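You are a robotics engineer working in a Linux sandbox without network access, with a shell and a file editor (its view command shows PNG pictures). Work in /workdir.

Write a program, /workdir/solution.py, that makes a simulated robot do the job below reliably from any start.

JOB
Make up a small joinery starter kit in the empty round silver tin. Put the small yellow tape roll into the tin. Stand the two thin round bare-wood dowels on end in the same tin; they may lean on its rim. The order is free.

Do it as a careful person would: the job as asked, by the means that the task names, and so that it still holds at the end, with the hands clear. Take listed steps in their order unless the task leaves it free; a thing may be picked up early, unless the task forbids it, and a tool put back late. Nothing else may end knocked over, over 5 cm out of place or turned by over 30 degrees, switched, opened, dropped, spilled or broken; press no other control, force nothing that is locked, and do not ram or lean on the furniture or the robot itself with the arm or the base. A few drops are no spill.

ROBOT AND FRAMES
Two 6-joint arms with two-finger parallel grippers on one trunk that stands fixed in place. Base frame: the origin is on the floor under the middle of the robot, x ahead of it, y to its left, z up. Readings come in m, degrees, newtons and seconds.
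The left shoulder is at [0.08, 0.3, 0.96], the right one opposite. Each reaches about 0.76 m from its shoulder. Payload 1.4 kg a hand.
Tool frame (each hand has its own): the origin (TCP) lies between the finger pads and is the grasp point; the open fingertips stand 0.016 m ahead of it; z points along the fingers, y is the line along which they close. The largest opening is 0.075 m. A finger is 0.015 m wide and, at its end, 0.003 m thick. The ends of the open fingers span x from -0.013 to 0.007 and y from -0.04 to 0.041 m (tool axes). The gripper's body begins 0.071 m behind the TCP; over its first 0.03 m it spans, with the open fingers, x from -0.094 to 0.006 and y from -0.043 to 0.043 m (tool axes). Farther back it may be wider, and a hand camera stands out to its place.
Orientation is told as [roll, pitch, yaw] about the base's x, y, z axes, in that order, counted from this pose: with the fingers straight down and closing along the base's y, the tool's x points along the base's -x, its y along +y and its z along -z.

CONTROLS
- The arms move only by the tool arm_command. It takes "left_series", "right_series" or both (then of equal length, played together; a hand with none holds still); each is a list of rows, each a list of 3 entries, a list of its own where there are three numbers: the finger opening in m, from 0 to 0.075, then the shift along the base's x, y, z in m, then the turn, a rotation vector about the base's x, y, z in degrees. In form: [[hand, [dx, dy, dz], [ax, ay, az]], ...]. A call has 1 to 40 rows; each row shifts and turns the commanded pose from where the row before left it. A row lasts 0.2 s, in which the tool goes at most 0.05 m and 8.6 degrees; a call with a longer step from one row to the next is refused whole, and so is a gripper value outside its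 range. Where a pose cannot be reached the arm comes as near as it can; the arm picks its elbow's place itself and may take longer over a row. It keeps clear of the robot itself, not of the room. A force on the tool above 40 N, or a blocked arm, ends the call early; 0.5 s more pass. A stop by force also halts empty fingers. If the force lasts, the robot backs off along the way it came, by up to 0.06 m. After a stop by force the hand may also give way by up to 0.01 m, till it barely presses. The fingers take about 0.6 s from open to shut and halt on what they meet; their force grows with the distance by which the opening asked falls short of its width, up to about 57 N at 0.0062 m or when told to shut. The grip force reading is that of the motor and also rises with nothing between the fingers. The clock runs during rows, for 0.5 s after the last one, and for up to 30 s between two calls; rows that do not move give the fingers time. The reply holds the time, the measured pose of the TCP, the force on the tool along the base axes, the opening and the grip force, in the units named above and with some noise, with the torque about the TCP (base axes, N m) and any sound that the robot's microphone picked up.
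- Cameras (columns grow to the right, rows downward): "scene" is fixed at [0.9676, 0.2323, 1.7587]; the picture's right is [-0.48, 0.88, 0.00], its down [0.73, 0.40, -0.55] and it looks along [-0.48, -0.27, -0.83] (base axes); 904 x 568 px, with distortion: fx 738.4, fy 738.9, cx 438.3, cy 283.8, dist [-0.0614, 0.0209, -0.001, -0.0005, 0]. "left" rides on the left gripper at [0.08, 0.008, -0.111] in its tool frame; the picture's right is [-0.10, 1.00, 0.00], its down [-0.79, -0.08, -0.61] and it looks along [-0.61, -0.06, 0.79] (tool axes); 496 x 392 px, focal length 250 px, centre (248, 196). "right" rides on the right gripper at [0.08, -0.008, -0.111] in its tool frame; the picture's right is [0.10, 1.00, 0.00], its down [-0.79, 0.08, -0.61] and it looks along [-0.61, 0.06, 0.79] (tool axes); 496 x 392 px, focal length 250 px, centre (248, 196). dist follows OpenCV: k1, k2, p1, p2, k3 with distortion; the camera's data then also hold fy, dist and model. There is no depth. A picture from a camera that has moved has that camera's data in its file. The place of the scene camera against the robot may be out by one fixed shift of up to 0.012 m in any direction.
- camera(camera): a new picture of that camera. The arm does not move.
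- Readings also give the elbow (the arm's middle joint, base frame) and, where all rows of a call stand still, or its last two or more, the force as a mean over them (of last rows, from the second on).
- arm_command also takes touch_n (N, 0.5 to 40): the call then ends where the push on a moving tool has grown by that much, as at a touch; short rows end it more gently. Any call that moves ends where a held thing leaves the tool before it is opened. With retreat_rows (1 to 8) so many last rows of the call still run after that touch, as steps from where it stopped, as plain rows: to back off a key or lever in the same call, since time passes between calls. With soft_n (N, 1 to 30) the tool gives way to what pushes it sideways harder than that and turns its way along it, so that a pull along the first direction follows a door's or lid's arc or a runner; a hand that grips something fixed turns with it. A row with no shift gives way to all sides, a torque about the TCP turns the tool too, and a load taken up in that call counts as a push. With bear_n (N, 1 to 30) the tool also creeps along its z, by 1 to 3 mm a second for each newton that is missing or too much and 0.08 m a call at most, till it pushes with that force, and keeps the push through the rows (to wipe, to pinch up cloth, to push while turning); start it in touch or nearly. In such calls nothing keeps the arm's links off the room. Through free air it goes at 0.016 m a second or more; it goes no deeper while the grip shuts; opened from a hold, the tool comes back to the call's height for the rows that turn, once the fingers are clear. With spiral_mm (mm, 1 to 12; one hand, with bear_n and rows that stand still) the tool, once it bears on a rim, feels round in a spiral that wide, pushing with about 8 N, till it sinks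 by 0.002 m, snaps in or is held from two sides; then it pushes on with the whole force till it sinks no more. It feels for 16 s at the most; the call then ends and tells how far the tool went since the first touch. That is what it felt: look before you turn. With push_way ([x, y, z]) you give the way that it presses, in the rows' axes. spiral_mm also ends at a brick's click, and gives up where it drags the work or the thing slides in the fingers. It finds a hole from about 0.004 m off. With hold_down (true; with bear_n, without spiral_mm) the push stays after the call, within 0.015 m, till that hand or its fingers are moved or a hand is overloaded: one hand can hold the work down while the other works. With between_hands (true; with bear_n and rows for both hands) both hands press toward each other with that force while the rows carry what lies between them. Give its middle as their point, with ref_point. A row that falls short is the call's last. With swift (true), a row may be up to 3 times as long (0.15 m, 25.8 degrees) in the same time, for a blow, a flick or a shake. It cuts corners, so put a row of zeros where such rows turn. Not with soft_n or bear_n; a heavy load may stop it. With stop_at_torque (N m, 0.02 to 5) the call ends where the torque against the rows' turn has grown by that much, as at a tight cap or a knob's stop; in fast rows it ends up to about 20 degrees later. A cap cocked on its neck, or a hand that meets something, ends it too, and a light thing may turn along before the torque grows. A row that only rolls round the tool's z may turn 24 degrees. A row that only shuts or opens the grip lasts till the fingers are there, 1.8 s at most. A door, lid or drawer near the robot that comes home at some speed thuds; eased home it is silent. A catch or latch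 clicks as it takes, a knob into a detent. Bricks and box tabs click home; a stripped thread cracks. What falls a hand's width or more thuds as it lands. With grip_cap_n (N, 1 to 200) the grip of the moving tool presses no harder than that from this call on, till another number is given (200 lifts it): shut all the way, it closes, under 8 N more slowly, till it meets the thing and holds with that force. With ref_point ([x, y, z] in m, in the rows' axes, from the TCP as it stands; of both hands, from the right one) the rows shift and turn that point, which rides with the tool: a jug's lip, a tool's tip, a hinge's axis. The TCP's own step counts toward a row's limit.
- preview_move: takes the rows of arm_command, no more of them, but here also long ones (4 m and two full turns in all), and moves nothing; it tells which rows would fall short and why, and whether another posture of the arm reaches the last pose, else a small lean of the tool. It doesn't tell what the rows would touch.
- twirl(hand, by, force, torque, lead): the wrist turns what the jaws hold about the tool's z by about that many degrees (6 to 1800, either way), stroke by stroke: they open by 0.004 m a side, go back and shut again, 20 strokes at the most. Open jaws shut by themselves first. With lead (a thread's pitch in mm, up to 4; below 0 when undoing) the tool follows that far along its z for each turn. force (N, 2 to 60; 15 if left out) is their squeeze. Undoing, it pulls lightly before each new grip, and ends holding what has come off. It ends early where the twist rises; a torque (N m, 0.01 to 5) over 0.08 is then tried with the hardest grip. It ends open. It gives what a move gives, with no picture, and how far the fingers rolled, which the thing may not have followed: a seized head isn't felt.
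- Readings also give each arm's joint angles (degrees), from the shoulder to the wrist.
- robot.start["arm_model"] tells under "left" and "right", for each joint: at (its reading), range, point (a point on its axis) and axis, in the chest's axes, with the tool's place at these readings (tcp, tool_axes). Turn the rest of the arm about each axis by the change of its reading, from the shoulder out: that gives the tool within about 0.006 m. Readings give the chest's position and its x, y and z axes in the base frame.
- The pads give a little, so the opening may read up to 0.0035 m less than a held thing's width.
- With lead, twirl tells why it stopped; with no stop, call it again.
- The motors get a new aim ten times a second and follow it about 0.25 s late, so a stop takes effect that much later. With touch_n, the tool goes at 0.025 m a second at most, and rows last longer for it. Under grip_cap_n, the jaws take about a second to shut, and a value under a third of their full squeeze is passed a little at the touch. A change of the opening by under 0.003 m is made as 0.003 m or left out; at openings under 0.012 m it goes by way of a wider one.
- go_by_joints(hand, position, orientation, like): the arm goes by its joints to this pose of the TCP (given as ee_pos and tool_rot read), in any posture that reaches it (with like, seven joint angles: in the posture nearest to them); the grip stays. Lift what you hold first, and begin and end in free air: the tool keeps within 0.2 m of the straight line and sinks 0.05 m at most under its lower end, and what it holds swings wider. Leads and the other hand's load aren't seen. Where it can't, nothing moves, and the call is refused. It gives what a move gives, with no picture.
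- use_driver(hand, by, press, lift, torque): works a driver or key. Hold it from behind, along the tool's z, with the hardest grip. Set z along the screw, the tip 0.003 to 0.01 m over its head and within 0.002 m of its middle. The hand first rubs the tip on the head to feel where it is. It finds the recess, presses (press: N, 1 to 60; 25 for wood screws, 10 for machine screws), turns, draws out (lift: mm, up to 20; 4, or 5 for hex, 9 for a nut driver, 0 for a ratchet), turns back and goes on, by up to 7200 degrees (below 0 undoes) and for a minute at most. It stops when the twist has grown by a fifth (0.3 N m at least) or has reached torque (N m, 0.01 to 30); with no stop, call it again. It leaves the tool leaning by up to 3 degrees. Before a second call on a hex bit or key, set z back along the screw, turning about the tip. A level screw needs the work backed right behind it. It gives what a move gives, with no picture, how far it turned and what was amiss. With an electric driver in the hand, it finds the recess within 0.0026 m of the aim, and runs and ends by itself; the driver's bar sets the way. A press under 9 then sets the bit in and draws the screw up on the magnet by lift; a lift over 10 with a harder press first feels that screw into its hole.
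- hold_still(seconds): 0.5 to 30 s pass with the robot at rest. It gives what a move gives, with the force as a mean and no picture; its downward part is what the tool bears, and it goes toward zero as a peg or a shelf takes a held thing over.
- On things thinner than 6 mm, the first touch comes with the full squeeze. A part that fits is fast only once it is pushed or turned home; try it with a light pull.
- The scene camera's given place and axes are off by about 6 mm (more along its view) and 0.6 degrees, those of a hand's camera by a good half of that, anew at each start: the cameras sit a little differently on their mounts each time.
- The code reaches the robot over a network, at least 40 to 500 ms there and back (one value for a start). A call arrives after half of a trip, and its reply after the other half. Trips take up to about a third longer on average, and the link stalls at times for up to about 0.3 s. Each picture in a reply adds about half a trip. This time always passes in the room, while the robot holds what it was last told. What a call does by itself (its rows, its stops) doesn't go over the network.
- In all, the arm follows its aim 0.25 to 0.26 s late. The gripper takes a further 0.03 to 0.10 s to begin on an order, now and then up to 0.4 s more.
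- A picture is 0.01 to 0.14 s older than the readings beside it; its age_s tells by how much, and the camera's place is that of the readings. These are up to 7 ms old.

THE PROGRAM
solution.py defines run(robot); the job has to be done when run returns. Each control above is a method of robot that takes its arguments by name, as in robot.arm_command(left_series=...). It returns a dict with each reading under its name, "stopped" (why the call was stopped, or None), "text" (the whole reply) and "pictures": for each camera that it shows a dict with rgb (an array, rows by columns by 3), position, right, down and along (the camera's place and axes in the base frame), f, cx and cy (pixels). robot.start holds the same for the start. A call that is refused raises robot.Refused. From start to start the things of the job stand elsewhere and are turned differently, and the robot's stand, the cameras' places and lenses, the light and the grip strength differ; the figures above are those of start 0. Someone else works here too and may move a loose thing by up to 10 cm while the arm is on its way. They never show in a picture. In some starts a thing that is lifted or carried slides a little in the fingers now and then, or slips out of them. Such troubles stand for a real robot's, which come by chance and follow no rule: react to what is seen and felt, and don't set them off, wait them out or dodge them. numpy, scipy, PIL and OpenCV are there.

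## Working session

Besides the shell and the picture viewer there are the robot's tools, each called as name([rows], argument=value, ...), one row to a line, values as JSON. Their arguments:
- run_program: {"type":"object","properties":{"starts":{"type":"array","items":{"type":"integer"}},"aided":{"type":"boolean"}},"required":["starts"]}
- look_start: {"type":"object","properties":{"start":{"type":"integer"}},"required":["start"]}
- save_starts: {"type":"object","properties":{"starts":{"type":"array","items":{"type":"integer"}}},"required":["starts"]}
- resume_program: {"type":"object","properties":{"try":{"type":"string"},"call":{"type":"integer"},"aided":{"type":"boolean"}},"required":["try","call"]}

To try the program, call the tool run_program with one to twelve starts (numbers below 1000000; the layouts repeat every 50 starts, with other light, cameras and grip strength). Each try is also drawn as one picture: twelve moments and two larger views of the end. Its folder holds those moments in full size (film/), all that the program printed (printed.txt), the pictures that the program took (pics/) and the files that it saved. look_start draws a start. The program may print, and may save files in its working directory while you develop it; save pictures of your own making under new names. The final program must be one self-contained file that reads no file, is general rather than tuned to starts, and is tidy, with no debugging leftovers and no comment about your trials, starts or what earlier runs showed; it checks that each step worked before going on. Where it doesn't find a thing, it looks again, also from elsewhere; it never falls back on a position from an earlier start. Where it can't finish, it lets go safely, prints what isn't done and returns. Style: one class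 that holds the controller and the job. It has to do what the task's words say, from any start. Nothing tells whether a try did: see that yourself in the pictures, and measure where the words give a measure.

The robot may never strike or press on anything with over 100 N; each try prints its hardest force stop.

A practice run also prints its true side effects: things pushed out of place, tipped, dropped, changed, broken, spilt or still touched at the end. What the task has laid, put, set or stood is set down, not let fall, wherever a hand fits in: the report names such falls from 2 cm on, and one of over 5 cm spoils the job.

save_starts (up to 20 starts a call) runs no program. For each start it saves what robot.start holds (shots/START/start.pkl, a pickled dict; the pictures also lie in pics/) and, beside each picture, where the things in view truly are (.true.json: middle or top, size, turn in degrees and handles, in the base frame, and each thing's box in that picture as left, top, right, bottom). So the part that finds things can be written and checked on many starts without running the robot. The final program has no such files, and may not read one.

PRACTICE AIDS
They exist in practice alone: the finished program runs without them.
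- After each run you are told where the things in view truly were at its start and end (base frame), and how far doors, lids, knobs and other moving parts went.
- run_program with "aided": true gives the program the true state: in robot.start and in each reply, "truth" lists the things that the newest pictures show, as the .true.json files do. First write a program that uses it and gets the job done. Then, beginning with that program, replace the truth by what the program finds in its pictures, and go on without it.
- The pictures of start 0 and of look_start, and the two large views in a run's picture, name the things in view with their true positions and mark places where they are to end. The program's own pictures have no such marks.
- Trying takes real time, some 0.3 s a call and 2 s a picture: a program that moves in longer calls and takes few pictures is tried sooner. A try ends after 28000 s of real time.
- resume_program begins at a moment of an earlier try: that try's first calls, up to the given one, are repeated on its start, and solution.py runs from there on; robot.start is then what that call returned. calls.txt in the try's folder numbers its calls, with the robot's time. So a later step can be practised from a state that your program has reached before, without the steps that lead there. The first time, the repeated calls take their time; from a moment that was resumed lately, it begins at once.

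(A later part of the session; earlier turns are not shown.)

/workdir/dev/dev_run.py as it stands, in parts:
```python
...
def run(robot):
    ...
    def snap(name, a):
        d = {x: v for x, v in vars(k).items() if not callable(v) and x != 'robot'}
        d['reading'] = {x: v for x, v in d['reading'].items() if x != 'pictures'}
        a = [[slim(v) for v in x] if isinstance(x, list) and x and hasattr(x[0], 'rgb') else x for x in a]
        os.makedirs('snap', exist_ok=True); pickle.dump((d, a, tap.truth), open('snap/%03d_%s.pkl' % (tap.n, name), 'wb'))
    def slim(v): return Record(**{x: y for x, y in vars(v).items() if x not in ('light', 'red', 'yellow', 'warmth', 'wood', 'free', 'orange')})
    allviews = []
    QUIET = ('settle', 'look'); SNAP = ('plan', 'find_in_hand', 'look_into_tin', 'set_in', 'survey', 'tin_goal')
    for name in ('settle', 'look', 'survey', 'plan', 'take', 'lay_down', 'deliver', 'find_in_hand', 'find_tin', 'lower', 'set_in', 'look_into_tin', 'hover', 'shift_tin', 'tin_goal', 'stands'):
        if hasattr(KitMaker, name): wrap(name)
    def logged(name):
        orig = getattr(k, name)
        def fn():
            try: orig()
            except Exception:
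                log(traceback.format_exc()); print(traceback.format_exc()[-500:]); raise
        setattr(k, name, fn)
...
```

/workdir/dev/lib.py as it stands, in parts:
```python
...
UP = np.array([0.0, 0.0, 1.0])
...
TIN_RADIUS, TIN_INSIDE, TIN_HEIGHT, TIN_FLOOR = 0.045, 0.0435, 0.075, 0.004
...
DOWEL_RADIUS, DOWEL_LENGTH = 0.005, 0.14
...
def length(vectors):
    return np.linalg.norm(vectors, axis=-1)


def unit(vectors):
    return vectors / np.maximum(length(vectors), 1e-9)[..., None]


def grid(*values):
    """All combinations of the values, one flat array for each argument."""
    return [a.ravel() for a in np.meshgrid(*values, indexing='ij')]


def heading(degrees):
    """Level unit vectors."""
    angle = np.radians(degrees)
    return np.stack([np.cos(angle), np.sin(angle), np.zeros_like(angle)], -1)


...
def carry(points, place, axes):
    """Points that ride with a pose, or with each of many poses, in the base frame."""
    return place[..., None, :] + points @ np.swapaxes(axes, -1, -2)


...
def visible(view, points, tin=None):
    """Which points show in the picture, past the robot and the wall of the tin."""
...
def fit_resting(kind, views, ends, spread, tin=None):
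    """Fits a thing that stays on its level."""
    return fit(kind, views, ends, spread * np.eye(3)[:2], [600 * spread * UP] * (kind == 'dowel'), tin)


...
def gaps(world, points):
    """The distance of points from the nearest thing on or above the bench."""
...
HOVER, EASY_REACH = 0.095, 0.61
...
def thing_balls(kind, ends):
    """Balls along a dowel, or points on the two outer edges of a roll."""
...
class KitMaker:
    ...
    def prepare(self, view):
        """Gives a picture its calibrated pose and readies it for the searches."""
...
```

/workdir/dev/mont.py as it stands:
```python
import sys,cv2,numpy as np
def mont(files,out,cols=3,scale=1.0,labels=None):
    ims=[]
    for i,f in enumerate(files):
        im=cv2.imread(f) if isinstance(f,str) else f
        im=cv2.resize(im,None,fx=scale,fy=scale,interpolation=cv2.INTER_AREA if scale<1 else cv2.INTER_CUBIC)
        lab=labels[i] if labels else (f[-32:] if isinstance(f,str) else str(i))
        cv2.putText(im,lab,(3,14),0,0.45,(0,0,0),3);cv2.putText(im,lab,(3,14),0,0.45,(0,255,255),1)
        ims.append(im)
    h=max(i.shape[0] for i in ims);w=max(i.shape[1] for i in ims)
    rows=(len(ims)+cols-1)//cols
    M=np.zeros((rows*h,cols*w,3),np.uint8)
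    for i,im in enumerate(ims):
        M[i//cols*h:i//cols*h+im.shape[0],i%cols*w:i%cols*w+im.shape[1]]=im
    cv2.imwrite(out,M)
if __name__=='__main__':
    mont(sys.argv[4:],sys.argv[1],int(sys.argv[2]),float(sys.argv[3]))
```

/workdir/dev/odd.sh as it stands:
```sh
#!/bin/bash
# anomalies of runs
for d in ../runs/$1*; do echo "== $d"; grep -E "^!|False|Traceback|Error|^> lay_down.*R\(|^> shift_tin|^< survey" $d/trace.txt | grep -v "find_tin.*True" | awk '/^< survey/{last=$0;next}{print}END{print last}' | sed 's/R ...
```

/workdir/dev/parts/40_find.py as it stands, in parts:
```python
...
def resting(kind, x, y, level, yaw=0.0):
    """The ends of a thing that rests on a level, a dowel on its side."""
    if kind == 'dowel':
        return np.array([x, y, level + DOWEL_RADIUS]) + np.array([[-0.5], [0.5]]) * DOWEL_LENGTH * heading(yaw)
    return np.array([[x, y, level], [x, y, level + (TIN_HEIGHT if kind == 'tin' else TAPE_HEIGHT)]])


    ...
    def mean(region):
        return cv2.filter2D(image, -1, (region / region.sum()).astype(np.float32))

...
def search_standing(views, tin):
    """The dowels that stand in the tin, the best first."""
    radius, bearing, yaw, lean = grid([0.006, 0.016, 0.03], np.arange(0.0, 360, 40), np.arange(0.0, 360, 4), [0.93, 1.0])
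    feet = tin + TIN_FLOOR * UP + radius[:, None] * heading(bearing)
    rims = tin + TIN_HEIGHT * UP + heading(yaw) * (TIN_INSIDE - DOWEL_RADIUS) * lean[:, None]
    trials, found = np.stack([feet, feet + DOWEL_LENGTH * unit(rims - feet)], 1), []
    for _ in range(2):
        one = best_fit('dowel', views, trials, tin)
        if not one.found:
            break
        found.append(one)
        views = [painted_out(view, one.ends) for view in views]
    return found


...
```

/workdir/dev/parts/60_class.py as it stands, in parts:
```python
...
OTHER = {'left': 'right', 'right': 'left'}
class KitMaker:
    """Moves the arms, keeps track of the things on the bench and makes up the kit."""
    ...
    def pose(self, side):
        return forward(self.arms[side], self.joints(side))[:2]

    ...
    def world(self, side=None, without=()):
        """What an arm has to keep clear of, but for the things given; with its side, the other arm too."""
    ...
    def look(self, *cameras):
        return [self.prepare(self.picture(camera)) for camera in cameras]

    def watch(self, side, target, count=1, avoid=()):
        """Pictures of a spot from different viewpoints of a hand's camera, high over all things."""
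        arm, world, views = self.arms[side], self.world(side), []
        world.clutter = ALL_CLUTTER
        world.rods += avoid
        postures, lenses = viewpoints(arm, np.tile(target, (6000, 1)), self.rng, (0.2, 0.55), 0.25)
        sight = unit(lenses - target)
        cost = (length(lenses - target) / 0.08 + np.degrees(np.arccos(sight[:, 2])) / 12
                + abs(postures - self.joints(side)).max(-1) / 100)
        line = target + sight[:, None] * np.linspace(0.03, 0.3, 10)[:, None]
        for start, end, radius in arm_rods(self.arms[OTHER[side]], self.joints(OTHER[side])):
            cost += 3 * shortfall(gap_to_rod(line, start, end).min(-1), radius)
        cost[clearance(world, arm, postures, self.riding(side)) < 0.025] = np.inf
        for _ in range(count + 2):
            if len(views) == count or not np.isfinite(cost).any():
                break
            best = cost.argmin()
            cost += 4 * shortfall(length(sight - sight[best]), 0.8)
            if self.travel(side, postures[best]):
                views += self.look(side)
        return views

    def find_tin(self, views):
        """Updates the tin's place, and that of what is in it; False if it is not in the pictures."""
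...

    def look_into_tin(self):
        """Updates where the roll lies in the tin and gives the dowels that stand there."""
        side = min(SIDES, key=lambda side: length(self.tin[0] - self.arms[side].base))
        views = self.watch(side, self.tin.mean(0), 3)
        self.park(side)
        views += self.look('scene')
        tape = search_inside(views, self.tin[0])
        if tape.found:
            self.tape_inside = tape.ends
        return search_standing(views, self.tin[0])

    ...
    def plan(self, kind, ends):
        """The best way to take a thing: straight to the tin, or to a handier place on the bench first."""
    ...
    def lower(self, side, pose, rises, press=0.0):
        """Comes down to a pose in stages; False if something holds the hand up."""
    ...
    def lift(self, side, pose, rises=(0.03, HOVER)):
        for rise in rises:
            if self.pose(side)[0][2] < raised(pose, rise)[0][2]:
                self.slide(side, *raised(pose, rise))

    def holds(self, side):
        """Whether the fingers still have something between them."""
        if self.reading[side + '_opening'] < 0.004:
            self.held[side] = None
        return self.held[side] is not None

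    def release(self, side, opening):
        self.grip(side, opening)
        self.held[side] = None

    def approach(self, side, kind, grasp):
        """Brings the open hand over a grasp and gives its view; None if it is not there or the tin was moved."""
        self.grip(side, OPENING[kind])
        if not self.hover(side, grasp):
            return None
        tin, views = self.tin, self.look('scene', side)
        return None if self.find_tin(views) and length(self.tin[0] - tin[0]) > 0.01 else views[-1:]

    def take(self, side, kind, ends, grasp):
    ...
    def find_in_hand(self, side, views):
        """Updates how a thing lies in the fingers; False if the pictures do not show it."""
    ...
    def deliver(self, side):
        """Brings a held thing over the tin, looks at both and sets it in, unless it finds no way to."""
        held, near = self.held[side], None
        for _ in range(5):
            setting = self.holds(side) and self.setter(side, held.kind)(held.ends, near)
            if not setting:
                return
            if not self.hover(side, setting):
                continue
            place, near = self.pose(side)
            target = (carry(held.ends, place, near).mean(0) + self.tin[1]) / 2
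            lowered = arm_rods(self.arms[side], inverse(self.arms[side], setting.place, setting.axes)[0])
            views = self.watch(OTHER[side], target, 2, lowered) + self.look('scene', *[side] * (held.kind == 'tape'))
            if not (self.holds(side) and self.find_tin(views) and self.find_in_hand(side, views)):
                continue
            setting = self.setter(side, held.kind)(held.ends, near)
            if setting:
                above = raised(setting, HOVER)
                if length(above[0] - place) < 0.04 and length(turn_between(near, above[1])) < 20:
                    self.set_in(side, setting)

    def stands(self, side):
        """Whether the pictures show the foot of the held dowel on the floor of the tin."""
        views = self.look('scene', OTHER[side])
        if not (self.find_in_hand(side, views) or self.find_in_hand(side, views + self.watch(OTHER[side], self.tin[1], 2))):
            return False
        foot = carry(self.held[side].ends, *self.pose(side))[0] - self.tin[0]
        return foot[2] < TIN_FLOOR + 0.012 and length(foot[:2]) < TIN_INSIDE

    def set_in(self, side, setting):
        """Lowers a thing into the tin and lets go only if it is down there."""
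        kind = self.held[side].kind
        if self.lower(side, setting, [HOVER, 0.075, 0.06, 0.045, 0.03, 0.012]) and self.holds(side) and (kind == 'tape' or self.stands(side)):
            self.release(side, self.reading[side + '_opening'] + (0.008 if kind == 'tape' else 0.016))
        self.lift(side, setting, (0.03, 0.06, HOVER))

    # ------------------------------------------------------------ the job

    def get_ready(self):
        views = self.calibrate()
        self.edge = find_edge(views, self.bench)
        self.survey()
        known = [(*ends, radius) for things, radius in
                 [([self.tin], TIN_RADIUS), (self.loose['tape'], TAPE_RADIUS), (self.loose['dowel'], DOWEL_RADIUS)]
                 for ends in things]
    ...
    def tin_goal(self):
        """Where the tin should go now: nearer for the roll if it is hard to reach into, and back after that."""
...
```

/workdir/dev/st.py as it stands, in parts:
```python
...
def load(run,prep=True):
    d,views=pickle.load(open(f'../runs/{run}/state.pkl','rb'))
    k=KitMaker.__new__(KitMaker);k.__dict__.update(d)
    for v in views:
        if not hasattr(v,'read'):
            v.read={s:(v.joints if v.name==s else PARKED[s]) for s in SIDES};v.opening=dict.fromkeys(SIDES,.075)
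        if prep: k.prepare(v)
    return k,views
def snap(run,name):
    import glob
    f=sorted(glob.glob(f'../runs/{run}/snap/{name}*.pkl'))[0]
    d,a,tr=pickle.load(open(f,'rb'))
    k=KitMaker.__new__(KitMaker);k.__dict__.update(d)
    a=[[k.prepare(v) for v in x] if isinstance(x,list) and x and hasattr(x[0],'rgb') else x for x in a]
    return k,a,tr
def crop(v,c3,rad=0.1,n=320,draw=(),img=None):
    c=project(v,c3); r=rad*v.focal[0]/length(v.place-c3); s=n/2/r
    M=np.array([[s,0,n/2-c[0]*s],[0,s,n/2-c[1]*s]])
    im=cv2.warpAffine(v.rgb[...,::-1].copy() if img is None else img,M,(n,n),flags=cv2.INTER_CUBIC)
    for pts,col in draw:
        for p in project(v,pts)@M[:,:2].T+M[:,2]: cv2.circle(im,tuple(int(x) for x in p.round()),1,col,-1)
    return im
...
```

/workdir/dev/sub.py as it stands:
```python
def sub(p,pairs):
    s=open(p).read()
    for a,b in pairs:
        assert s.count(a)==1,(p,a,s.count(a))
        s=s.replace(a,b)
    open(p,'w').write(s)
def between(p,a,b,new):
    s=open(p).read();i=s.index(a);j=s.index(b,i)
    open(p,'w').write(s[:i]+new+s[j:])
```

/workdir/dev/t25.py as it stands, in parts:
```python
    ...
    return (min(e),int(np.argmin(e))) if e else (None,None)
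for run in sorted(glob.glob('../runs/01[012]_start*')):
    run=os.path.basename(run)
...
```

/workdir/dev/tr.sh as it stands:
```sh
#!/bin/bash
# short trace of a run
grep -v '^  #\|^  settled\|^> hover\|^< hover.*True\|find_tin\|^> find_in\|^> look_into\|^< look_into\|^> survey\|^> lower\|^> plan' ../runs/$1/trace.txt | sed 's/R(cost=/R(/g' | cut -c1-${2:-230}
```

View /workdir/dev/m.png

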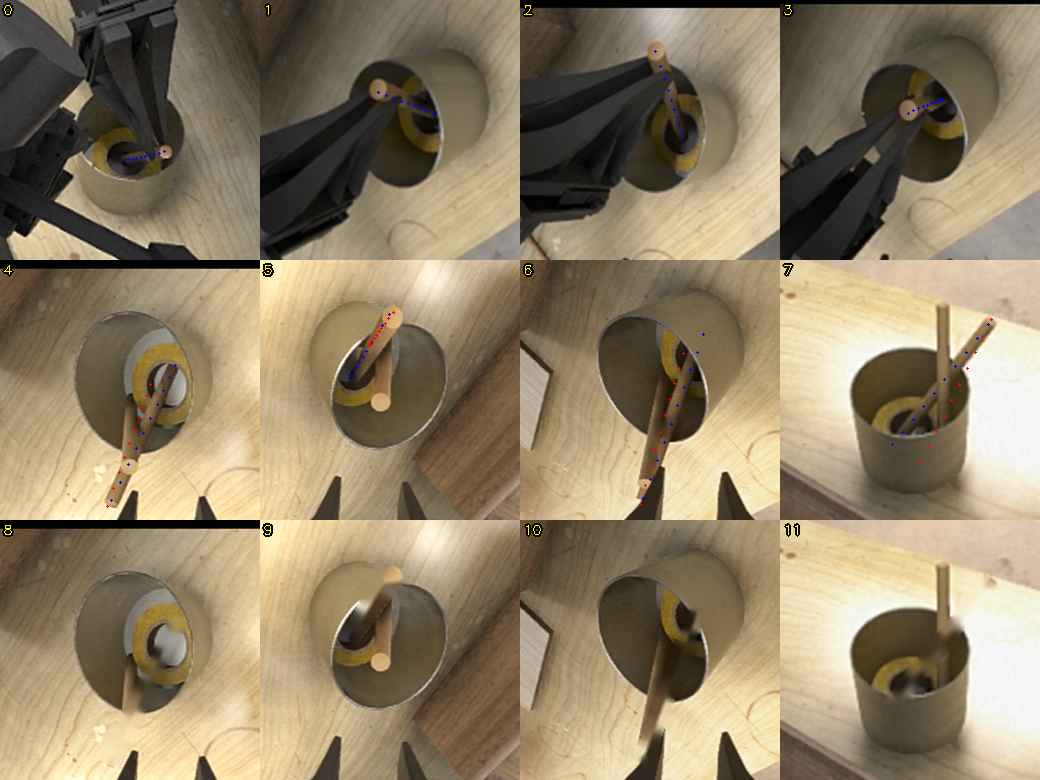

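```bash
cd /workdir/dev; cat > e1.py <<'E'
from sub import *
sub('parts/40_find.py',[("""    radius, bearing, yaw, lean = grid([0.006, 0.016, 0.03], np.arange(0.0, 360, 40), np.arange(0.0, 360, 4), [0.93, 1.0])
    feet = tin + TIN_FLOOR * UP + radius[:, None] * heading(bearing)
    rims = tin + TIN_HEIGHT * UP + heading(yaw) * (TIN_INSIDE - DOWEL_RADIUS) * lean[:, None]
    trials, found = np.stack([feet, feet + DOWEL_LENGTH * unit(rims - feet)], 1), []
""","""    def disc(step):
        points = np.stack(grid(*[np.arange(-0.039, 0.04, step)] * 2, [0.0]), -1)
        return points[length(points) < TIN_INSIDE - DOWEL_RADIUS + 0.002]

    feet, rims = tin + TIN_FLOOR * UP + disc(0.0097)[:, None], tin + TIN_HEIGHT * UP + disc(0.0043)
    trials = np.stack(np.broadcast_arrays(feet, feet + DOWEL_LENGTH * unit(rims - feet)), -2).reshape(-1, 2, 3)
    found = []
""")])
P='parts/60_class.py'
sub(P,[('''    def watch(self, side, target, count=1, avoid=()):
        """Pictures of a spot from different viewpoints of a hand's camera, high over all things."""
''','''    def watch(self, side, target, count=1, avoid=(), rod=None):
        """Pictures of a spot from different viewpoints of a hand's camera, high over all things and not along a rod."""
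'''),
("""        line = target + sight[:, None]""","""        if rod is not None:
            cost += 5 * (sight @ unit(rod[1] - rod[0])) ** 8
        line = target + sight[:, None]"""),
("""            target = (carry(held.ends, place, near).mean(0) + self.tin[1]) / 2
""","""            ends = carry(held.ends, place, near)
"""),
("""            views = self.watch(OTHER[side], target, 2, lowered) + self.look('scene', *[side] * (held.kind == 'tape'))
""","""            target, dowel = (ends.mean(0) + self.tin[1]) / 2, held.kind == 'dowel'
            views = self.watch(OTHER[side], target, 2, lowered, ends if dowel else None)
            views += self.look('scene') if dowel else self.look('scene', side)
"""),
("""        tin, views = self.tin, self.look('scene', side)
        return None if self.find_tin(views) and length(self.tin[0] - tin[0]) > 0.01 else views[-1:]
""","""        views = self.look('scene', side)
        return None if self.tin_moved(views) else views[-1:]
"""),
("""    def look_into_tin(self):""","""    def tin_moved(self, views):
        before = self.tin[0]
        return self.find_tin(views) and length(self.tin[0] - before) > 0.012

    def look_into_tin(self):""")])
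between(P,"    def stands(self, side):","    # ------------------------------------------------------------ the job",'''    def is_down(self, side):
        """Whether the tin is still there and, by the pictures, the foot of a held dowel is on its floor."""
        held, views = self.held[side], self.look('scene', OTHER[side])
        if self.tin_moved(views):
            return False
        if held.kind == 'tape':
            return True
        if not self.find_in_hand(side, views):
            views += self.watch(OTHER[side], self.tin[1], 2, rod=carry(held.ends, *self.pose(side)))
            if not self.find_in_hand(side, views):
                return False
        foot = carry(held.ends, *self.pose(side))[0] - self.tin[0]
        return foot[2] < TIN_FLOOR + 0.012 and length(foot[:2]) < TIN_INSIDE

    def set_in(self, side, setting):
        """Lowers a thing into the tin and lets go only if it is down there."""
        widening = 0.008 if self.held[side].kind == 'tape' else 0.016
        if self.lower(side, setting, [HOVER, 0.075, 0.06, 0.045, 0.03, 0.012]) and self.holds(side) and self.is_down(side):
            self.release(side, self.reading[side + '_opening'] + widening)
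        self.lift(side, setting, (0.03, 0.06, HOVER))

''')
sub('dev_run.py',[("'stands')","'is_down')")])
E
python3 e1.py; ./build.sh dev_run.py; sed -i "s/01\[012\]_start/01[123]_start/" t25.py; sed -i 's/\[:8\]:/[:0]:/; /^H=np.array/d' t25.py; (time OMP_NUM_THREADS=1 python3 t25.py "(2.5,1)") > o1.txt 2>&1 &
cat > t29.py <<'E'
from st import *
import glob,os,sys
rng=np.random.default_rng(int(sys.argv[1]))
out=[]
for run in sorted(glob.glob('../runs/01[23]_start*')):
    run=os.path.basename(run)
    f=sorted(glob.glob(f'../runs/{run}/snap/*_tin_goal.pkl'))[0]
    for rep in range(3):
        d,a,tr=pickle.load(open(f,'rb'));k=KitMaker.__new__(KitMaker);k.__dict__.update(d)
        kind=['tape','dowel','dowel'][rep];i=max(rep-1,0)
        if kind=='dowel':
            k.loose['tape']=[];k.tape_inside=resting('tape',k.tin[0,0]+.003,k.tin[0,1],k.tin[0,2]+TIN_FLOOR)
        e0=k.loose[kind][i]
        for _ in range(100):
            e=e0+heading(rng.uniform(0,360))*rng.uniform(.05,.1)
            pts=thing_balls(kind,e)[:,:3];w=k.world(without=[e0]);w.clutter=k.litter+.015
            if e.mean(0)[0]>k.edge+.02 and gaps(w,pts).min()>.012:break
        k.loose[kind][i]=e
        if kind=='tape':
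            g=k.tin_goal()
            if g is not None:k.tin=k.tin+g-k.tin[0]
        t=time.time();p=k.plan(kind,e)
        out.append(p.cost)
        if p.cost>9: print(run,kind,'%.1f'%p.cost,getattr(p,'side',''),bool(getattr(p,'aside',0)),e.round(3).tolist(),'tin',k.tin[0,:2],'edge %.2f'%k.edge,'gap %.3f'%gaps(k.world(without=[e]),pts).min(),'%.1fs'%(time.time()-t),flush=True)
print(np.sort(out).round(1))
E
OMP_NUM_THREADS=1 python3 t29.py 0; wait; cat o1.txt
```

```text
012_start0 dowel 12.1 left True [[0.569, 0.23, 0.892], [0.7, 0.28, 0.892]] tin [ 0.715 -0.066] edge 0.53 gap 0.119 2.8s
012_start3 dowel 12.3 right False [[0.63, 0.07, 0.888], [0.521, 0.158, 0.888]] tin [ 0.699 -0.126] edge 0.52 gap 0.072 2.5s
012_start5 tape inf  False [[0.746, -0.21, 0.885], [0.746, -0.21, 0.904]] tin [ 0.572 -0.101] edge 0.46 gap 0.036 0.1s
013_start0 dowel 12.1 left True [[0.559, 0.181, 0.89], [0.689, 0.232, 0.89]] tin [ 0.717 -0.064] edge 0.53 gap 0.068 2.4s
013_start0 dowel 9.6 right False [[0.637, 0.129, 0.89], [0.501, 0.161, 0.89]] tin [ 0.717 -0.064] edge 0.53 gap 0.055 1.9s
[ 0.8  0.8  1.   1.   1.   1.   1.1  1.1  1.1  1.3  1.4  1.4  1.4  1.7  2.2  2.4  2.4  2.4  2.5  2.6  2.7  2.8  2.8  2.9  3.   3.9  4.   5.2  6.6  7.6  7.9  9.6 12.1
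 12.1 12.3  inf]
(2.5, 1) true 54 [0.5  0.57 0.8 ] [(0.5, '3_start0:377'), (0.52, '3_start11:364'), (0.55, '3_start11:390')]
 false [(0.35, '2_start5:297', np.int64(1)), (0.32, '3_start14:247', np.int64(1))]

real	1m47.998s
user	1m45.810s
sys	0m0.846s
```

run_program(starts=[15,16,18,19,6,53,55,67], aided=true)

```text
start 15: the program ran to its end; ended at 792 s after 288 calls; force stops 0; side effects: none; picture: runs/014_start15/film.png
truly, at the start (base frame, m): insulating tape middle [0.546, -0.092, 0.889], turned -59.0 degrees; scrap tin middle [0.427, 0.06, 0.918], turned -73.0 degrees; beech dowel middle [0.568, 0.304, 0.885], turned 101.0 degrees; beech dowel middle [0.553, 0.153, 0.885], turned 5.0 degrees; pencil middle [0.445, -0.35, 0.884], turned -90.0 degrees; moisture meter middle [0.695, -0.306, 0.893], turned -90.0 degrees; meter switch middle [0.695, -0.259, 0.91], slid to 0.0 (shut 0.0, open 0.012); blast gate middle [0.419, 0.63, 0.64], slid to 0.0 (shut 0.0, open 0.07)
truly, at the end (base frame, m): insulating tape middle [0.432, 0.06, 0.893], turned 64.0 degrees; scrap tin middle [0.426, 0.058, 0.918], turned -73.0 degrees; beech dowel middle [0.44, 0.034, 0.944], turned -76.0 degrees; beech dowel middle [0.401, 0.079, 0.945], turned -95.0 degrees; pencil middle [0.445, -0.35, 0.884], turned -90.0 degrees
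truly, parts that move: meter switch slides from 0 (shut) to 12 (open) mm: 0 at the start, 0 to 0 on the way, 0 at the end; blast gate slides from 0 (shut) to 70 (open) mm: 0 at the start, 0 to 0 on the way, 0 at the end; fence lock turns from 0 (shut) to 90 (open) degrees: 0 at the start, 0 to 0 on the way, 0 at the end; sander fence slides from 0 (shut) to 60 (open) mm: 0 at the start, 0 to 0 on the way, 0 at the end; sanding disc turns from 0 (shut) to 360 (open) degrees: 0 at the start, 0 to 0 on the way, 0 at the end
cpu 75 in True standing 2

start 16: the program ran to its end; ended at 764 s after 283 calls; force stops 0; side effects: none; picture: runs/014_start16/film.png
truly, at the start (base frame, m): insulating tape middle [0.559, -0.301, 0.889], turned 131.0 degrees; scrap tin middle [0.508, -0.138, 0.918], turned 58.0 degrees; beech dowel middle [0.579, 0.335, 0.885], turned -101.0 degrees; beech dowel middle [0.549, 0.146, 0.885], turned -4.0 degrees; pencil middle [0.445, -0.4, 0.884], turned -90.0 degrees; meter switch middle [0.695, -0.309, 0.91], slid to 0.0 (shut 0.0, open 0.012); blast gate middle [0.419, 0.58, 0.64], slid to 0.0 (shut 0.0, open 0.07); moisture meter middle [0.695, -0.356, 0.893], turned -90.0 degrees
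truly, at the end (base frame, m): insulating tape middle [0.51, -0.137, 0.893], turned 84.0 degrees; scrap tin middle [0.506, -0.14, 0.918], turned 58.0 degrees; beech dowel middle [0.523, -0.114, 0.945], turned 71.0 degrees; beech dowel middle [0.473, -0.133, 0.947], turned -70.0 degrees; pencil middle [0.445, -0.4, 0.884], turned -90.0 degrees
truly, parts that move: meter switch slides from 0 (shut) to 12 (open) mm: 0 at the start, 0 to 0 on the way, 0 at the end; blast gate slides from 0 (shut) to 70 (open) mm: 0 at the start, 0 to 0 on the way, 0 at the end; fence lock turns from 0 (shut) to 90 (open) degrees: 0 at the start, 0 to 0 on the way, 0 at the end; sander fence slides from 0 (shut) to 60 (open) mm: 0 at the start, 0 to 0 on the way, 0 at the end; sanding disc turns from 0 (shut) to 360 (open) degrees: 0 at the start, 0 to 0 on the way, 0 at the end; sander switch turns from -22 (shut) to 22 (open) degrees: -22 at the start, -22 to -22 on the way, -22 at the end
cpu 76 in True standing 2

start 18: the program ran to its end; ended at 910 s after 306 calls; force stops 0; side effects: none; picture: runs/014_start18/film.png
truly, at the start (base frame, m): insulating tape middle [0.544, -0.147, 0.889], turned 107.0 degrees; scrap tin middle [0.542, -0.026, 0.918], turned -114.0 degrees; beech dowel middle [0.526, 0.179, 0.885], turned -150.0 degrees; beech dowel middle [0.562, 0.099, 0.885], turned 9.0 degrees; pencil middle [0.445, -0.45, 0.884], turned -90.0 degrees; blast gate middle [0.419, 0.53, 0.64], slid to 0.0 (shut 0.0, open 0.07)
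truly, at the end (base frame, m): insulating tape middle [0.541, -0.025, 0.893], turned -151.0 degrees; scrap tin middle [0.54, -0.027, 0.918], turned -115.0 degrees; beech dowel middle [0.568, -0.02, 0.944], turned -166.0 degrees; beech dowel middle [0.503, -0.03, 0.952], turned -62.0 degrees; pencil middle [0.445, -0.45, 0.884], turned -90.0 degrees
truly, parts that move: blast gate slides from 0 (shut) to 70 (open) mm: 0 at the start, 0 to 0 on the way, 0 at the end; sander fence slides from 0 (shut) to 60 (open) mm: 0 at the start, 0 to 0 on the way, 0 at the end; sanding disc turns from 0 (shut) to 360 (open) degrees: 0 at the start, 0 to 0 on the way, 0 at the end; meter switch slides from 0 (shut) to 12 (open) mm: 0 at the start, 0 to 0 on the way, 0 at the end; fence lock turns from 0 (shut) to 90 (open) degrees: 0 at the start, 0 to 0 on the way, 0 at the end
cpu 77 in True standing 2

start 19: the program ran to its end; ended at 806 s after 285 calls; force stops 0; side effects: none; picture: runs/014_start19/film.png
truly, at the start (base frame, m): insulating tape middle [0.559, -0.275, 0.889], turned 90.0 degrees; scrap tin middle [0.523, -0.023, 0.918], turned 80.0 degrees; beech dowel middle [0.519, 0.225, 0.885], turned -170.0 degrees; beech dowel middle [0.512, 0.11, 0.885], turned 165.0 degrees; pencil middle [0.445, -0.4, 0.884], turned -90.0 degrees; blast gate middle [0.419, 0.58, 0.64], slid to 0.0 (shut 0.0, open 0.07); meter switch middle [0.695, -0.309, 0.91], slid to 0.0 (shut 0.0, open 0.012); moisture meter middle [0.695, -0.356, 0.893], turned -90.0 degrees
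truly, at the end (base frame, m): insulating tape middle [0.521, -0.029, 0.893], turned -173.0 degrees; scrap tin middle [0.522, -0.036, 0.918], turned 82.0 degrees; beech dowel middle [0.548, -0.024, 0.944], turned -163.0 degrees; beech dowel middle [0.49, -0.045, 0.945], turned 138.0 degrees; pencil middle [0.445, -0.4, 0.884], turned -90.0 degrees
truly, parts that move: blast gate slides from 0 (shut) to 70 (open) mm: 0 at the start, 0 to 0 on the way, 0 at the end; meter switch slides from 0 (shut) to 12 (open) mm: 0 at the start, 0 to 0 on the way, 0 at the end; sanding disc turns from 0 (shut) to 360 (open) degrees: 0 at the start, 0 to 0 on the way, 0 at the end
cpu 69 in True standing 2

start 6: the program ran to its end; ended at 725 s after 268 calls; force stops 0; side effects: none; picture: runs/014_start6/film.png
truly, at the start (base frame, m): insulating tape middle [0.364, -0.241, 0.889], turned -140.0 degrees; scrap tin middle [0.474, 0.021, 0.918], turned 139.0 degrees; beech dowel middle [0.461, 0.197, 0.885], turned -12.0 degrees; beech dowel middle [0.47, 0.13, 0.885], turned 0.0 degrees; pencil middle [0.395, -0.4, 0.884], turned -90.0 degrees; blast gate middle [0.369, 0.58, 0.64], slid to 0.0 (shut 0.0, open 0.07); moisture meter middle [0.645, -0.356, 0.893], turned -90.0 degrees; meter switch middle [0.645, -0.309, 0.91], slid to 0.0 (shut 0.0, open 0.012); sanding block middle [0.67, -0.61, 0.895], turned -10.0 degrees
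truly, at the end (base frame, m): insulating tape middle [0.479, 0.023, 0.893], turned -90.0 degrees; scrap tin middle [0.472, 0.02, 0.918], turned 139.0 degrees; beech dowel middle [0.485, -0.005, 0.943], turned -74.0 degrees; beech dowel middle [0.448, 0.04, 0.944], turned -95.0 degrees; pencil middle [0.395, -0.4, 0.884], turned -90.0 degrees
truly, parts that move: blast gate slides from 0 (shut) to 70 (open) mm: 0 at the start, 0 to 0 on the way, 0 at the end; meter switch slides from 0 (shut) to 12 (open) mm: 0 at the start, 0 to 0 on the way, 0 at the end; sanding disc turns from 0 (shut) to 360 (open) degrees: 0 at the start, 0 to 0 on the way, 0 at the end
cpu 70 in True standing 2

start 53: the program ran to its end; ended at 1288 s after 428 calls; force stops 0; side effects: none; picture: runs/014_start53/film.png
truly, at the start (base frame, m): insulating tape middle [0.563, -0.224, 0.889], turned 142.0 degrees; scrap tin middle [0.699, -0.124, 0.918], turned 147.0 degrees; beech dowel middle [0.614, 0.187, 0.885], turned 142.0 degrees; beech dowel middle [0.682, 0.005, 0.885], turned 14.0 degrees; pencil middle [0.595, -0.45, 0.884], turned -90.0 degrees; blast gate middle [0.569, 0.53, 0.64], slid to 0.0 (shut 0.0, open 0.07)
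truly, at the end (base frame, m): insulating tape middle [0.703, -0.114, 0.893], turned -111.0 degrees; scrap tin middle [0.699, -0.121, 0.918], turned 148.0 degrees; beech dowel middle [0.614, 0.187, 0.885], turned 142.0 degrees; beech dowel middle [0.682, 0.005, 0.885], turned 14.0 degrees
truly, parts that move: blast gate slides from 0 (shut) to 70 (open) mm: 0 at the start, 0 to 0 on the way, 0 at the end; meter switch slides from 0 (shut) to 12 (open) mm: 0 at the start, 0 to 0 on the way, 0 at the end
Not done: 0 of the 2 dowels stand in the tin.
cpu 111 in True standing 0

start 55: the program ran to its end; ended at 1352 s after 436 calls; force stops 0; side effects: none; picture: runs/014_start55/film.png
truly, at the start (base frame, m): insulating tape middle [0.656, -0.206, 0.889], turned 154.0 degrees; scrap tin middle [0.625, 0.004, 0.918], turned -7.0 degrees; beech dowel middle [0.645, 0.232, 0.885], turned -13.0 degrees; beech dowel middle [0.515, 0.072, 0.885], turned 104.0 degrees; pencil middle [0.545, -0.4, 0.884], turned -90.0 degrees; blast gate middle [0.519, 0.58, 0.64], slid to 0.0 (shut 0.0, open 0.07); moisture meter middle [0.795, -0.356, 0.893], turned -90.0 degrees
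truly, at the end (base frame, m): insulating tape middle [0.633, 0.0, 0.893], turned -132.0 degrees; scrap tin middle [0.628, 0.004, 0.918], turned -2.0 degrees; beech dowel middle [0.61, 0.02, 0.941], turned -43.0 degrees; beech dowel middle [0.609, -0.024, 0.948], turned -63.0 degrees; pencil middle [0.545, -0.4, 0.884], turned -90.0 degrees
truly, parts that move: blast gate slides from 0 (shut) to 70 (open) mm: 0 at the start, 0 to 0 on the way, 0 at the end; meter switch slides from 0 (shut) to 12 (open) mm: 0 at the start, 0 to 0 on the way, 0 at the end
cpu 113 in True standing 2

start 67: the program ran to its end; ended at 767 s after 285 calls; force stops 0; side effects: none; picture: runs/014_start67/film.png
truly, at the start (base frame, m): insulating tape middle [0.664, -0.243, 0.889], turned -22.0 degrees; scrap tin middle [0.599, -0.085, 0.918], turned 68.0 degrees; beech dowel middle [0.53, 0.218, 0.885], turned 150.0 degrees; beech dowel middle [0.567, 0.14, 0.885], turned 3.0 degrees; pencil middle [0.545, -0.4, 0.884], turned -90.0 degrees; blast gate middle [0.519, 0.58, 0.64], slid to 0.0 (shut 0.0, open 0.07); meter switch middle [0.795, -0.309, 0.91], slid to 0.0 (shut 0.0, open 0.012); moisture meter middle [0.795, -0.356, 0.893], turned -90.0 degrees
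truly, at the end (base frame, m): insulating tape middle [0.599, -0.088, 0.893], turned 57.0 degrees; scrap tin middle [0.598, -0.085, 0.918], turned 68.0 degrees; beech dowel middle [0.61, -0.113, 0.945], turned 125.0 degrees; beech dowel middle [0.588, -0.059, 0.944], turned -54.0 degrees; pencil middle [0.545, -0.4, 0.884], turned -90.0 degrees
truly, parts that move: blast gate slides from 0 (shut) to 70 (open) mm: 0 at the start, 0 to 0 on the way, 0 at the end; meter switch slides from 0 (shut) to 12 (open) mm: 0 at the start, 0 to 0 on the way, 0 at the end
cpu 72 in True standing 2
```

```bash
cd /workdir/dev; ./odd.sh 014 170; ./tr.sh 014_start53 190 | grep -v "^    search\|lay_down\|^> tin_goal" | tail -42
```

```text
== ../runs/014_start15
< take #86 False cpu 0.2
< find_in_hand #253 False cpu 0.5
< survey #288 tin [0.436,0.06,0.881] tape [] in [8.6, 2.2, 4.0] lying [] standing [([-28.5, -17.8, 3.5], 33), ([0.6, 19.0, 7.7], 37)] cpu 7
== ../runs/014_start16
< take #86 False cpu 0.2
< find_in_hand #247 False cpu 0.5
< survey #283 tin [0.508,-0.141,0.882] tape [] in [5.5, 1.7, 4.0] lying [] standing [([-20.8, -30.9, 3.8], 33), ([3.8, -9.4, 3.1], 31)] cpu 7
== ../runs/014_start18
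! #216 stopped in row 1 (left hand): the held thing left the tool; 
< take #216 False cpu 0.2
< survey #306 tin [0.538,-0.026,0.885] tape [] in [4.3, 3.3, 4.0] lying [] standing [([-29.4, -22.5, 4.6], 18), ([-10.6, -3.6, 7.9], 34)] cpu 6
== ../runs/014_start19
< lower #230 False cpu 0.0
< survey #285 tin [0.524,-0.039,0.881] tape [] in [2.7, 7.7, 4.0] lying [] standing [([-6.2, -38.0, 2.8], 31), ([-11.7, 1.4, 4.7], 32)] cpu 7
== ../runs/014_start53
> shift_tin #80 [0.587,-0.108,0.883]
> shift_tin #175 [0.701,-0.127,0.883]
< take #221 False cpu 0.2
< take #256 False cpu 0.2
< take #291 False cpu 0.2
< take #326 False cpu 0.2
< take #361 False cpu 0.2
< take #399 False cpu 0.2
< survey #428 tin [0.702,-0.124,0.883] tape [] in [5.9, 7.6, 4.0] lying ['[0.684,0.001,0.888]', '[0.617,0.184,0.888]'] standing [] cpu 7
== ../runs/014_start55
> shift_tin #110 [0.57,-0.095,0.888]
> shift_tin #206 [0.619,0.004,0.888]
< find_in_hand #398 False cpu 0.5
< survey #436 tin [0.621,0.006,0.888] tape [] in [6.3, -2.9, 4.0] lying [] standing [([17.8, -23.0, 6.5], 42), ([-33.9, 7.8, 6.9], 32)] cpu 9
== ../runs/014_start6
< survey #268 tin [0.468,0.02,0.879] tape [] in [10.4, 2.7, 4.0] lying [] standing [([-25.4, -21.9, 8.6], 36), ([1.9, 15.4, 7.1], 36)] cpu 8
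== ../runs/014_start67
< take #86 False cpu 0.2
< survey #285 tin [0.592,-0.087,0.886] tape [] in [4.6, -3.6, 4.0] lying [] standing [([-3.7, 2.1, 6.0], 30), ([14.6, -6.9, 7.8], 36)] cpu 7
< survey #284 tin [0.702,-0.125,0.883] tape [] in [6.1, 9.6, 4.0] lying ['[0.617,0.184,0.888]', '[0.685,0.001,0.888]'] standing [] cpu 6
< tin_goal #284 None cpu 0.0
< plan #284 R(13.65,side=left,grasp=R(1.034,swerve=[0.0,0.0,0.0],key=[180,24,0.115],held=[[-0.104,0.0,0.06],[0.024,-0.0,0.003]]),aside=R(0.8678,swerve=[0.0,0.0,0.0])) cpu 1.8
< plan #284 R(4.962,side=right,grasp=R(3.43,swerve=[0.0,0.0,0.0],key=[180,48,0.115],held=[[-0.076,-0.0,0.101],[0.018,-0.0,-0.003]]),aside=None) cpu 0.4
> take #284 right dowel [[0.617,-0.015,0.888],[0.753,0.018,0.888]] R(3.43,swerve=[0.0,0.0,0.0],key=[180,48,0.115],held=[[-0.076,-0.0,0.101],[0.018,-0.0,-0.003]])
    fit_resting tin [('[0.702,-0.124,0.92]', 0.71)]
    fit_resting dowel [('[0.688,0.004,0.888]', 0.51)]
    fit_resting dowel [('[0.683,0.003,0.888]', 0.2)]
< take #291 False cpu 0.2
    fit_resting tin [('[0.701,-0.125,0.92]', 0.82)]
< survey #319 tin [0.701,-0.125,0.883] tape [] in [5.8, 9.7, 4.0] lying ['[0.618,0.184,0.888]', '[0.685,0.002,0.888]'] standing [] cpu 6
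< tin_goal #319 None cpu 0.0
< plan #319 R(14.2,side=left,grasp=R(1.301,swerve=[0.0,0.0,0.0],key=[180,32,0.126],held=[[-0.106,0.0,0.081],[0.013,0.0,0.006]]),aside=R(0.5,swerve=[0.0,0.0,0.0])) cpu 1.7
< plan #319 R(4.321,side=right,grasp=R(3.124,swerve=[0.0,0.0,0.0],key=[180,40,0.126],held=[[-0.096,0.0,0.097],[0.012,0.0,0.007]]),aside=None) cpu 0.4
> take #319 right dowel [[0.617,-0.015,0.888],[0.753,0.018,0.888]] R(3.124,swerve=[0.0,0.0,0.0],key=[180,40,0.126],held=[[-0.096,0.0,0.097],[0.012,0.0,0.007]])
    fit_resting tin [('[0.703,-0.125,0.92]', 0.83)]
    fit_resting dowel [('[0.686,0.003,0.888]', 0.72)]
    fit_resting dowel [('[0.687,0.003,0.888]', 0.39)]
< take #326 False cpu 0.2
    fit_resting tin [('[0.701,-0.125,0.92]', 0.83)]
< survey #353 tin [0.701,-0.125,0.883] tape [] in [6.0, 7.6, 4.0] lying ['[0.617,0.184,0.888]', '[0.684,0.001,0.888]'] standing [] cpu 6
< tin_goal #353 None cpu 0.0
< plan #353 R(13.61,side=left,grasp=R(1.602,swerve=[0.0,0.0,0.0],key=[180,32,0.126],held=[[-0.106,0.0,0.082],[0.013,-0.0,0.008]]),aside=R(0.85,swerve=[0.0,0.0,0.0])) cpu 1.7
< plan #353 R(5.011,side=right,grasp=R(3.856,swerve=[0.0,0.0,0.0],key=[180,40,0.126],held=[[-0.096,0.0,0.097],[0.012,0.0,0.007]]),aside=None) cpu 0.4
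> take #353 right dowel [[0.616,-0.015,0.888],[0.752,0.017,0.888]] R(3.856,swerve=[0.0,0.0,0.0],key=[180,40,0.126],held=[[-0.096,0.0,0.097],[0.012,0.0,0.007]])
    fit_resting tin [('[0.703,-0.125,0.92]', 0.83)]
    fit_resting dowel [('[0.684,0.002,0.888]', 0.73)]
    fit_resting dowel [('[0.685,0.003,0.888]', 0.35)]
< take #361 False cpu 0.2
    fit_resting tin [('[0.702,-0.124,0.92]', 0.81)]
< survey #391 tin [0.702,-0.124,0.883] tape [] in [4.7, 9.3, 4.0] lying ['[0.617,0.185,0.888]', '[0.684,0.002,0.888]'] standing [] cpu 6
< tin_goal #391 None cpu 0.0
< plan #391 R(14.9,side=left,grasp=R(1.825,swerve=[0.0,0.0,0.0],key=[180,40,0.105],held=[[-0.079,0.0,0.083],[0.028,0.0,-0.007]]),aside=R(0.85,swerve=[0.0,0.0,0.0])) cpu 1.7
< plan #391 R(4.592,side=right,grasp=R(3.489,swerve=[0.0,0.0,0.0],key=[180,40,0.126],held=[[-0.096,0.0,0.097],[0.012,0.0,0.007]]),aside=None) cpu 0.4
> take #391 right dowel [[0.616,-0.015,0.888],[0.753,0.018,0.888]] R(3.489,swerve=[0.0,0.0,0.0],key=[180,40,0.126],held=[[-0.096,0.0,0.097],[0.012,0.0,0.007]])
    fit_resting tin [('[0.703,-0.125,0.92]', 0.82)]
    fit_resting dowel [('[0.684,0.002,0.888]', 0.74)]
    fit_resting dowel [('[0.68,0.002,0.888]', 0.34)]
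< take #399 False cpu 0.2
    fit_resting tin [('[0.702,-0.124,0.92]', 0.75)]
< survey #428 tin [0.702,-0.124,0.883] tape [] in [5.9, 7.6, 4.0] lying ['[0.684,0.001,0.888]', '[0.617,0.184,0.888]'] standing [] cpu 7
< tin_goal #428 None cpu 0.0
```

```bash
cd /workdir/dev; for s in 15 16 67; do grep -B14 "^< take #86" ../runs/014_start$s/trace.txt | grep "pic\|fit_resting tape" | sed 's/ tin\[.*//' | tr '\n' ' '; echo; done; cat > t30.py <<'E'
from st import *
ims=[]
run='014_start53'
allv=pickle.load(open(f'../runs/{run}/views.pkl','rb'))
for n in (284,319,353,391):
    k,a,tr=snap(run,'%d_plan'%n)
    e=min(k.loose['dowel'],key=lambda e:e[0,1])
    V=[k.prepare(v) for m,v in allv if n<m<n+8 and v.name=='right'][:2]
    for v in V:
        o=fit_resting('dowel',[v],e,.003,k.tin[0]);line=np.linspace(*o.ends,18)
        sl=unit(e[1]-e[0])@unit(e.mean(0)-v.place)
        print(n,round(o.score,2),visible(v,line,k.tin[0]).mean().round(2),'slant',sl.round(2))
        im=v.rgb[...,::-1].copy();im[v.free<.5]=im[v.free<.5]//2+np.uint8([60,0,0])
        ims.append(crop(v,e.mean(0),0.08,300,[(line,(0,0,255))],im))
mont(ims,'m.png',4,1)
E
OMP_NUM_THREADS=1 python3 t30.py
```

```text
  #81 pic scene tape[0.546,-0.092,0.889] t0   #82 pic right tape[0.546,-0.092,0.889] t0     fit_resting tape [('[0.555,-0.091,0.891]', 0.79)]   #84 pic right tape[0.643,-0.112,0.889] t0     fit_resting tape [('[0.551,-0.094,0.891]', 0.01)] 
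  #81 pic scene tape[0.559,-0.301,0.889] t0   #82 pic right tape[0.559,-0.301,0.889] t0     fit_resting tape [('[0.563,-0.299,0.891]', 0.86)]   #84 pic right tape[0.587,-0.373,0.889] t0     fit_resting tape [('[0.562,-0.29,0.891]', 0.0)] 
  #82 pic scene tape[0.664,-0.243,0.889] t0   #83 pic right tape[0.664,-0.243,0.889] t0     fit_resting tape [('[0.662,-0.243,0.896]', 0.77)]   #85 pic right tape[0.695,-0.2,0.889] t0     fit_resting tape [('[0.672,-0.245,0.896]', 0.13)] 
284 0.51 0.83 slant 0.91
284 0.2 1.0 slant 0.97
319 0.72 0.94 slant 0.88
319 0.39 1.0 slant 0.95
353 0.73 0.94 slant 0.88
353 0.35 1.0 slant 0.95
391 0.74 0.94 slant 0.88
391 0.34 1.0 slant 0.95
```

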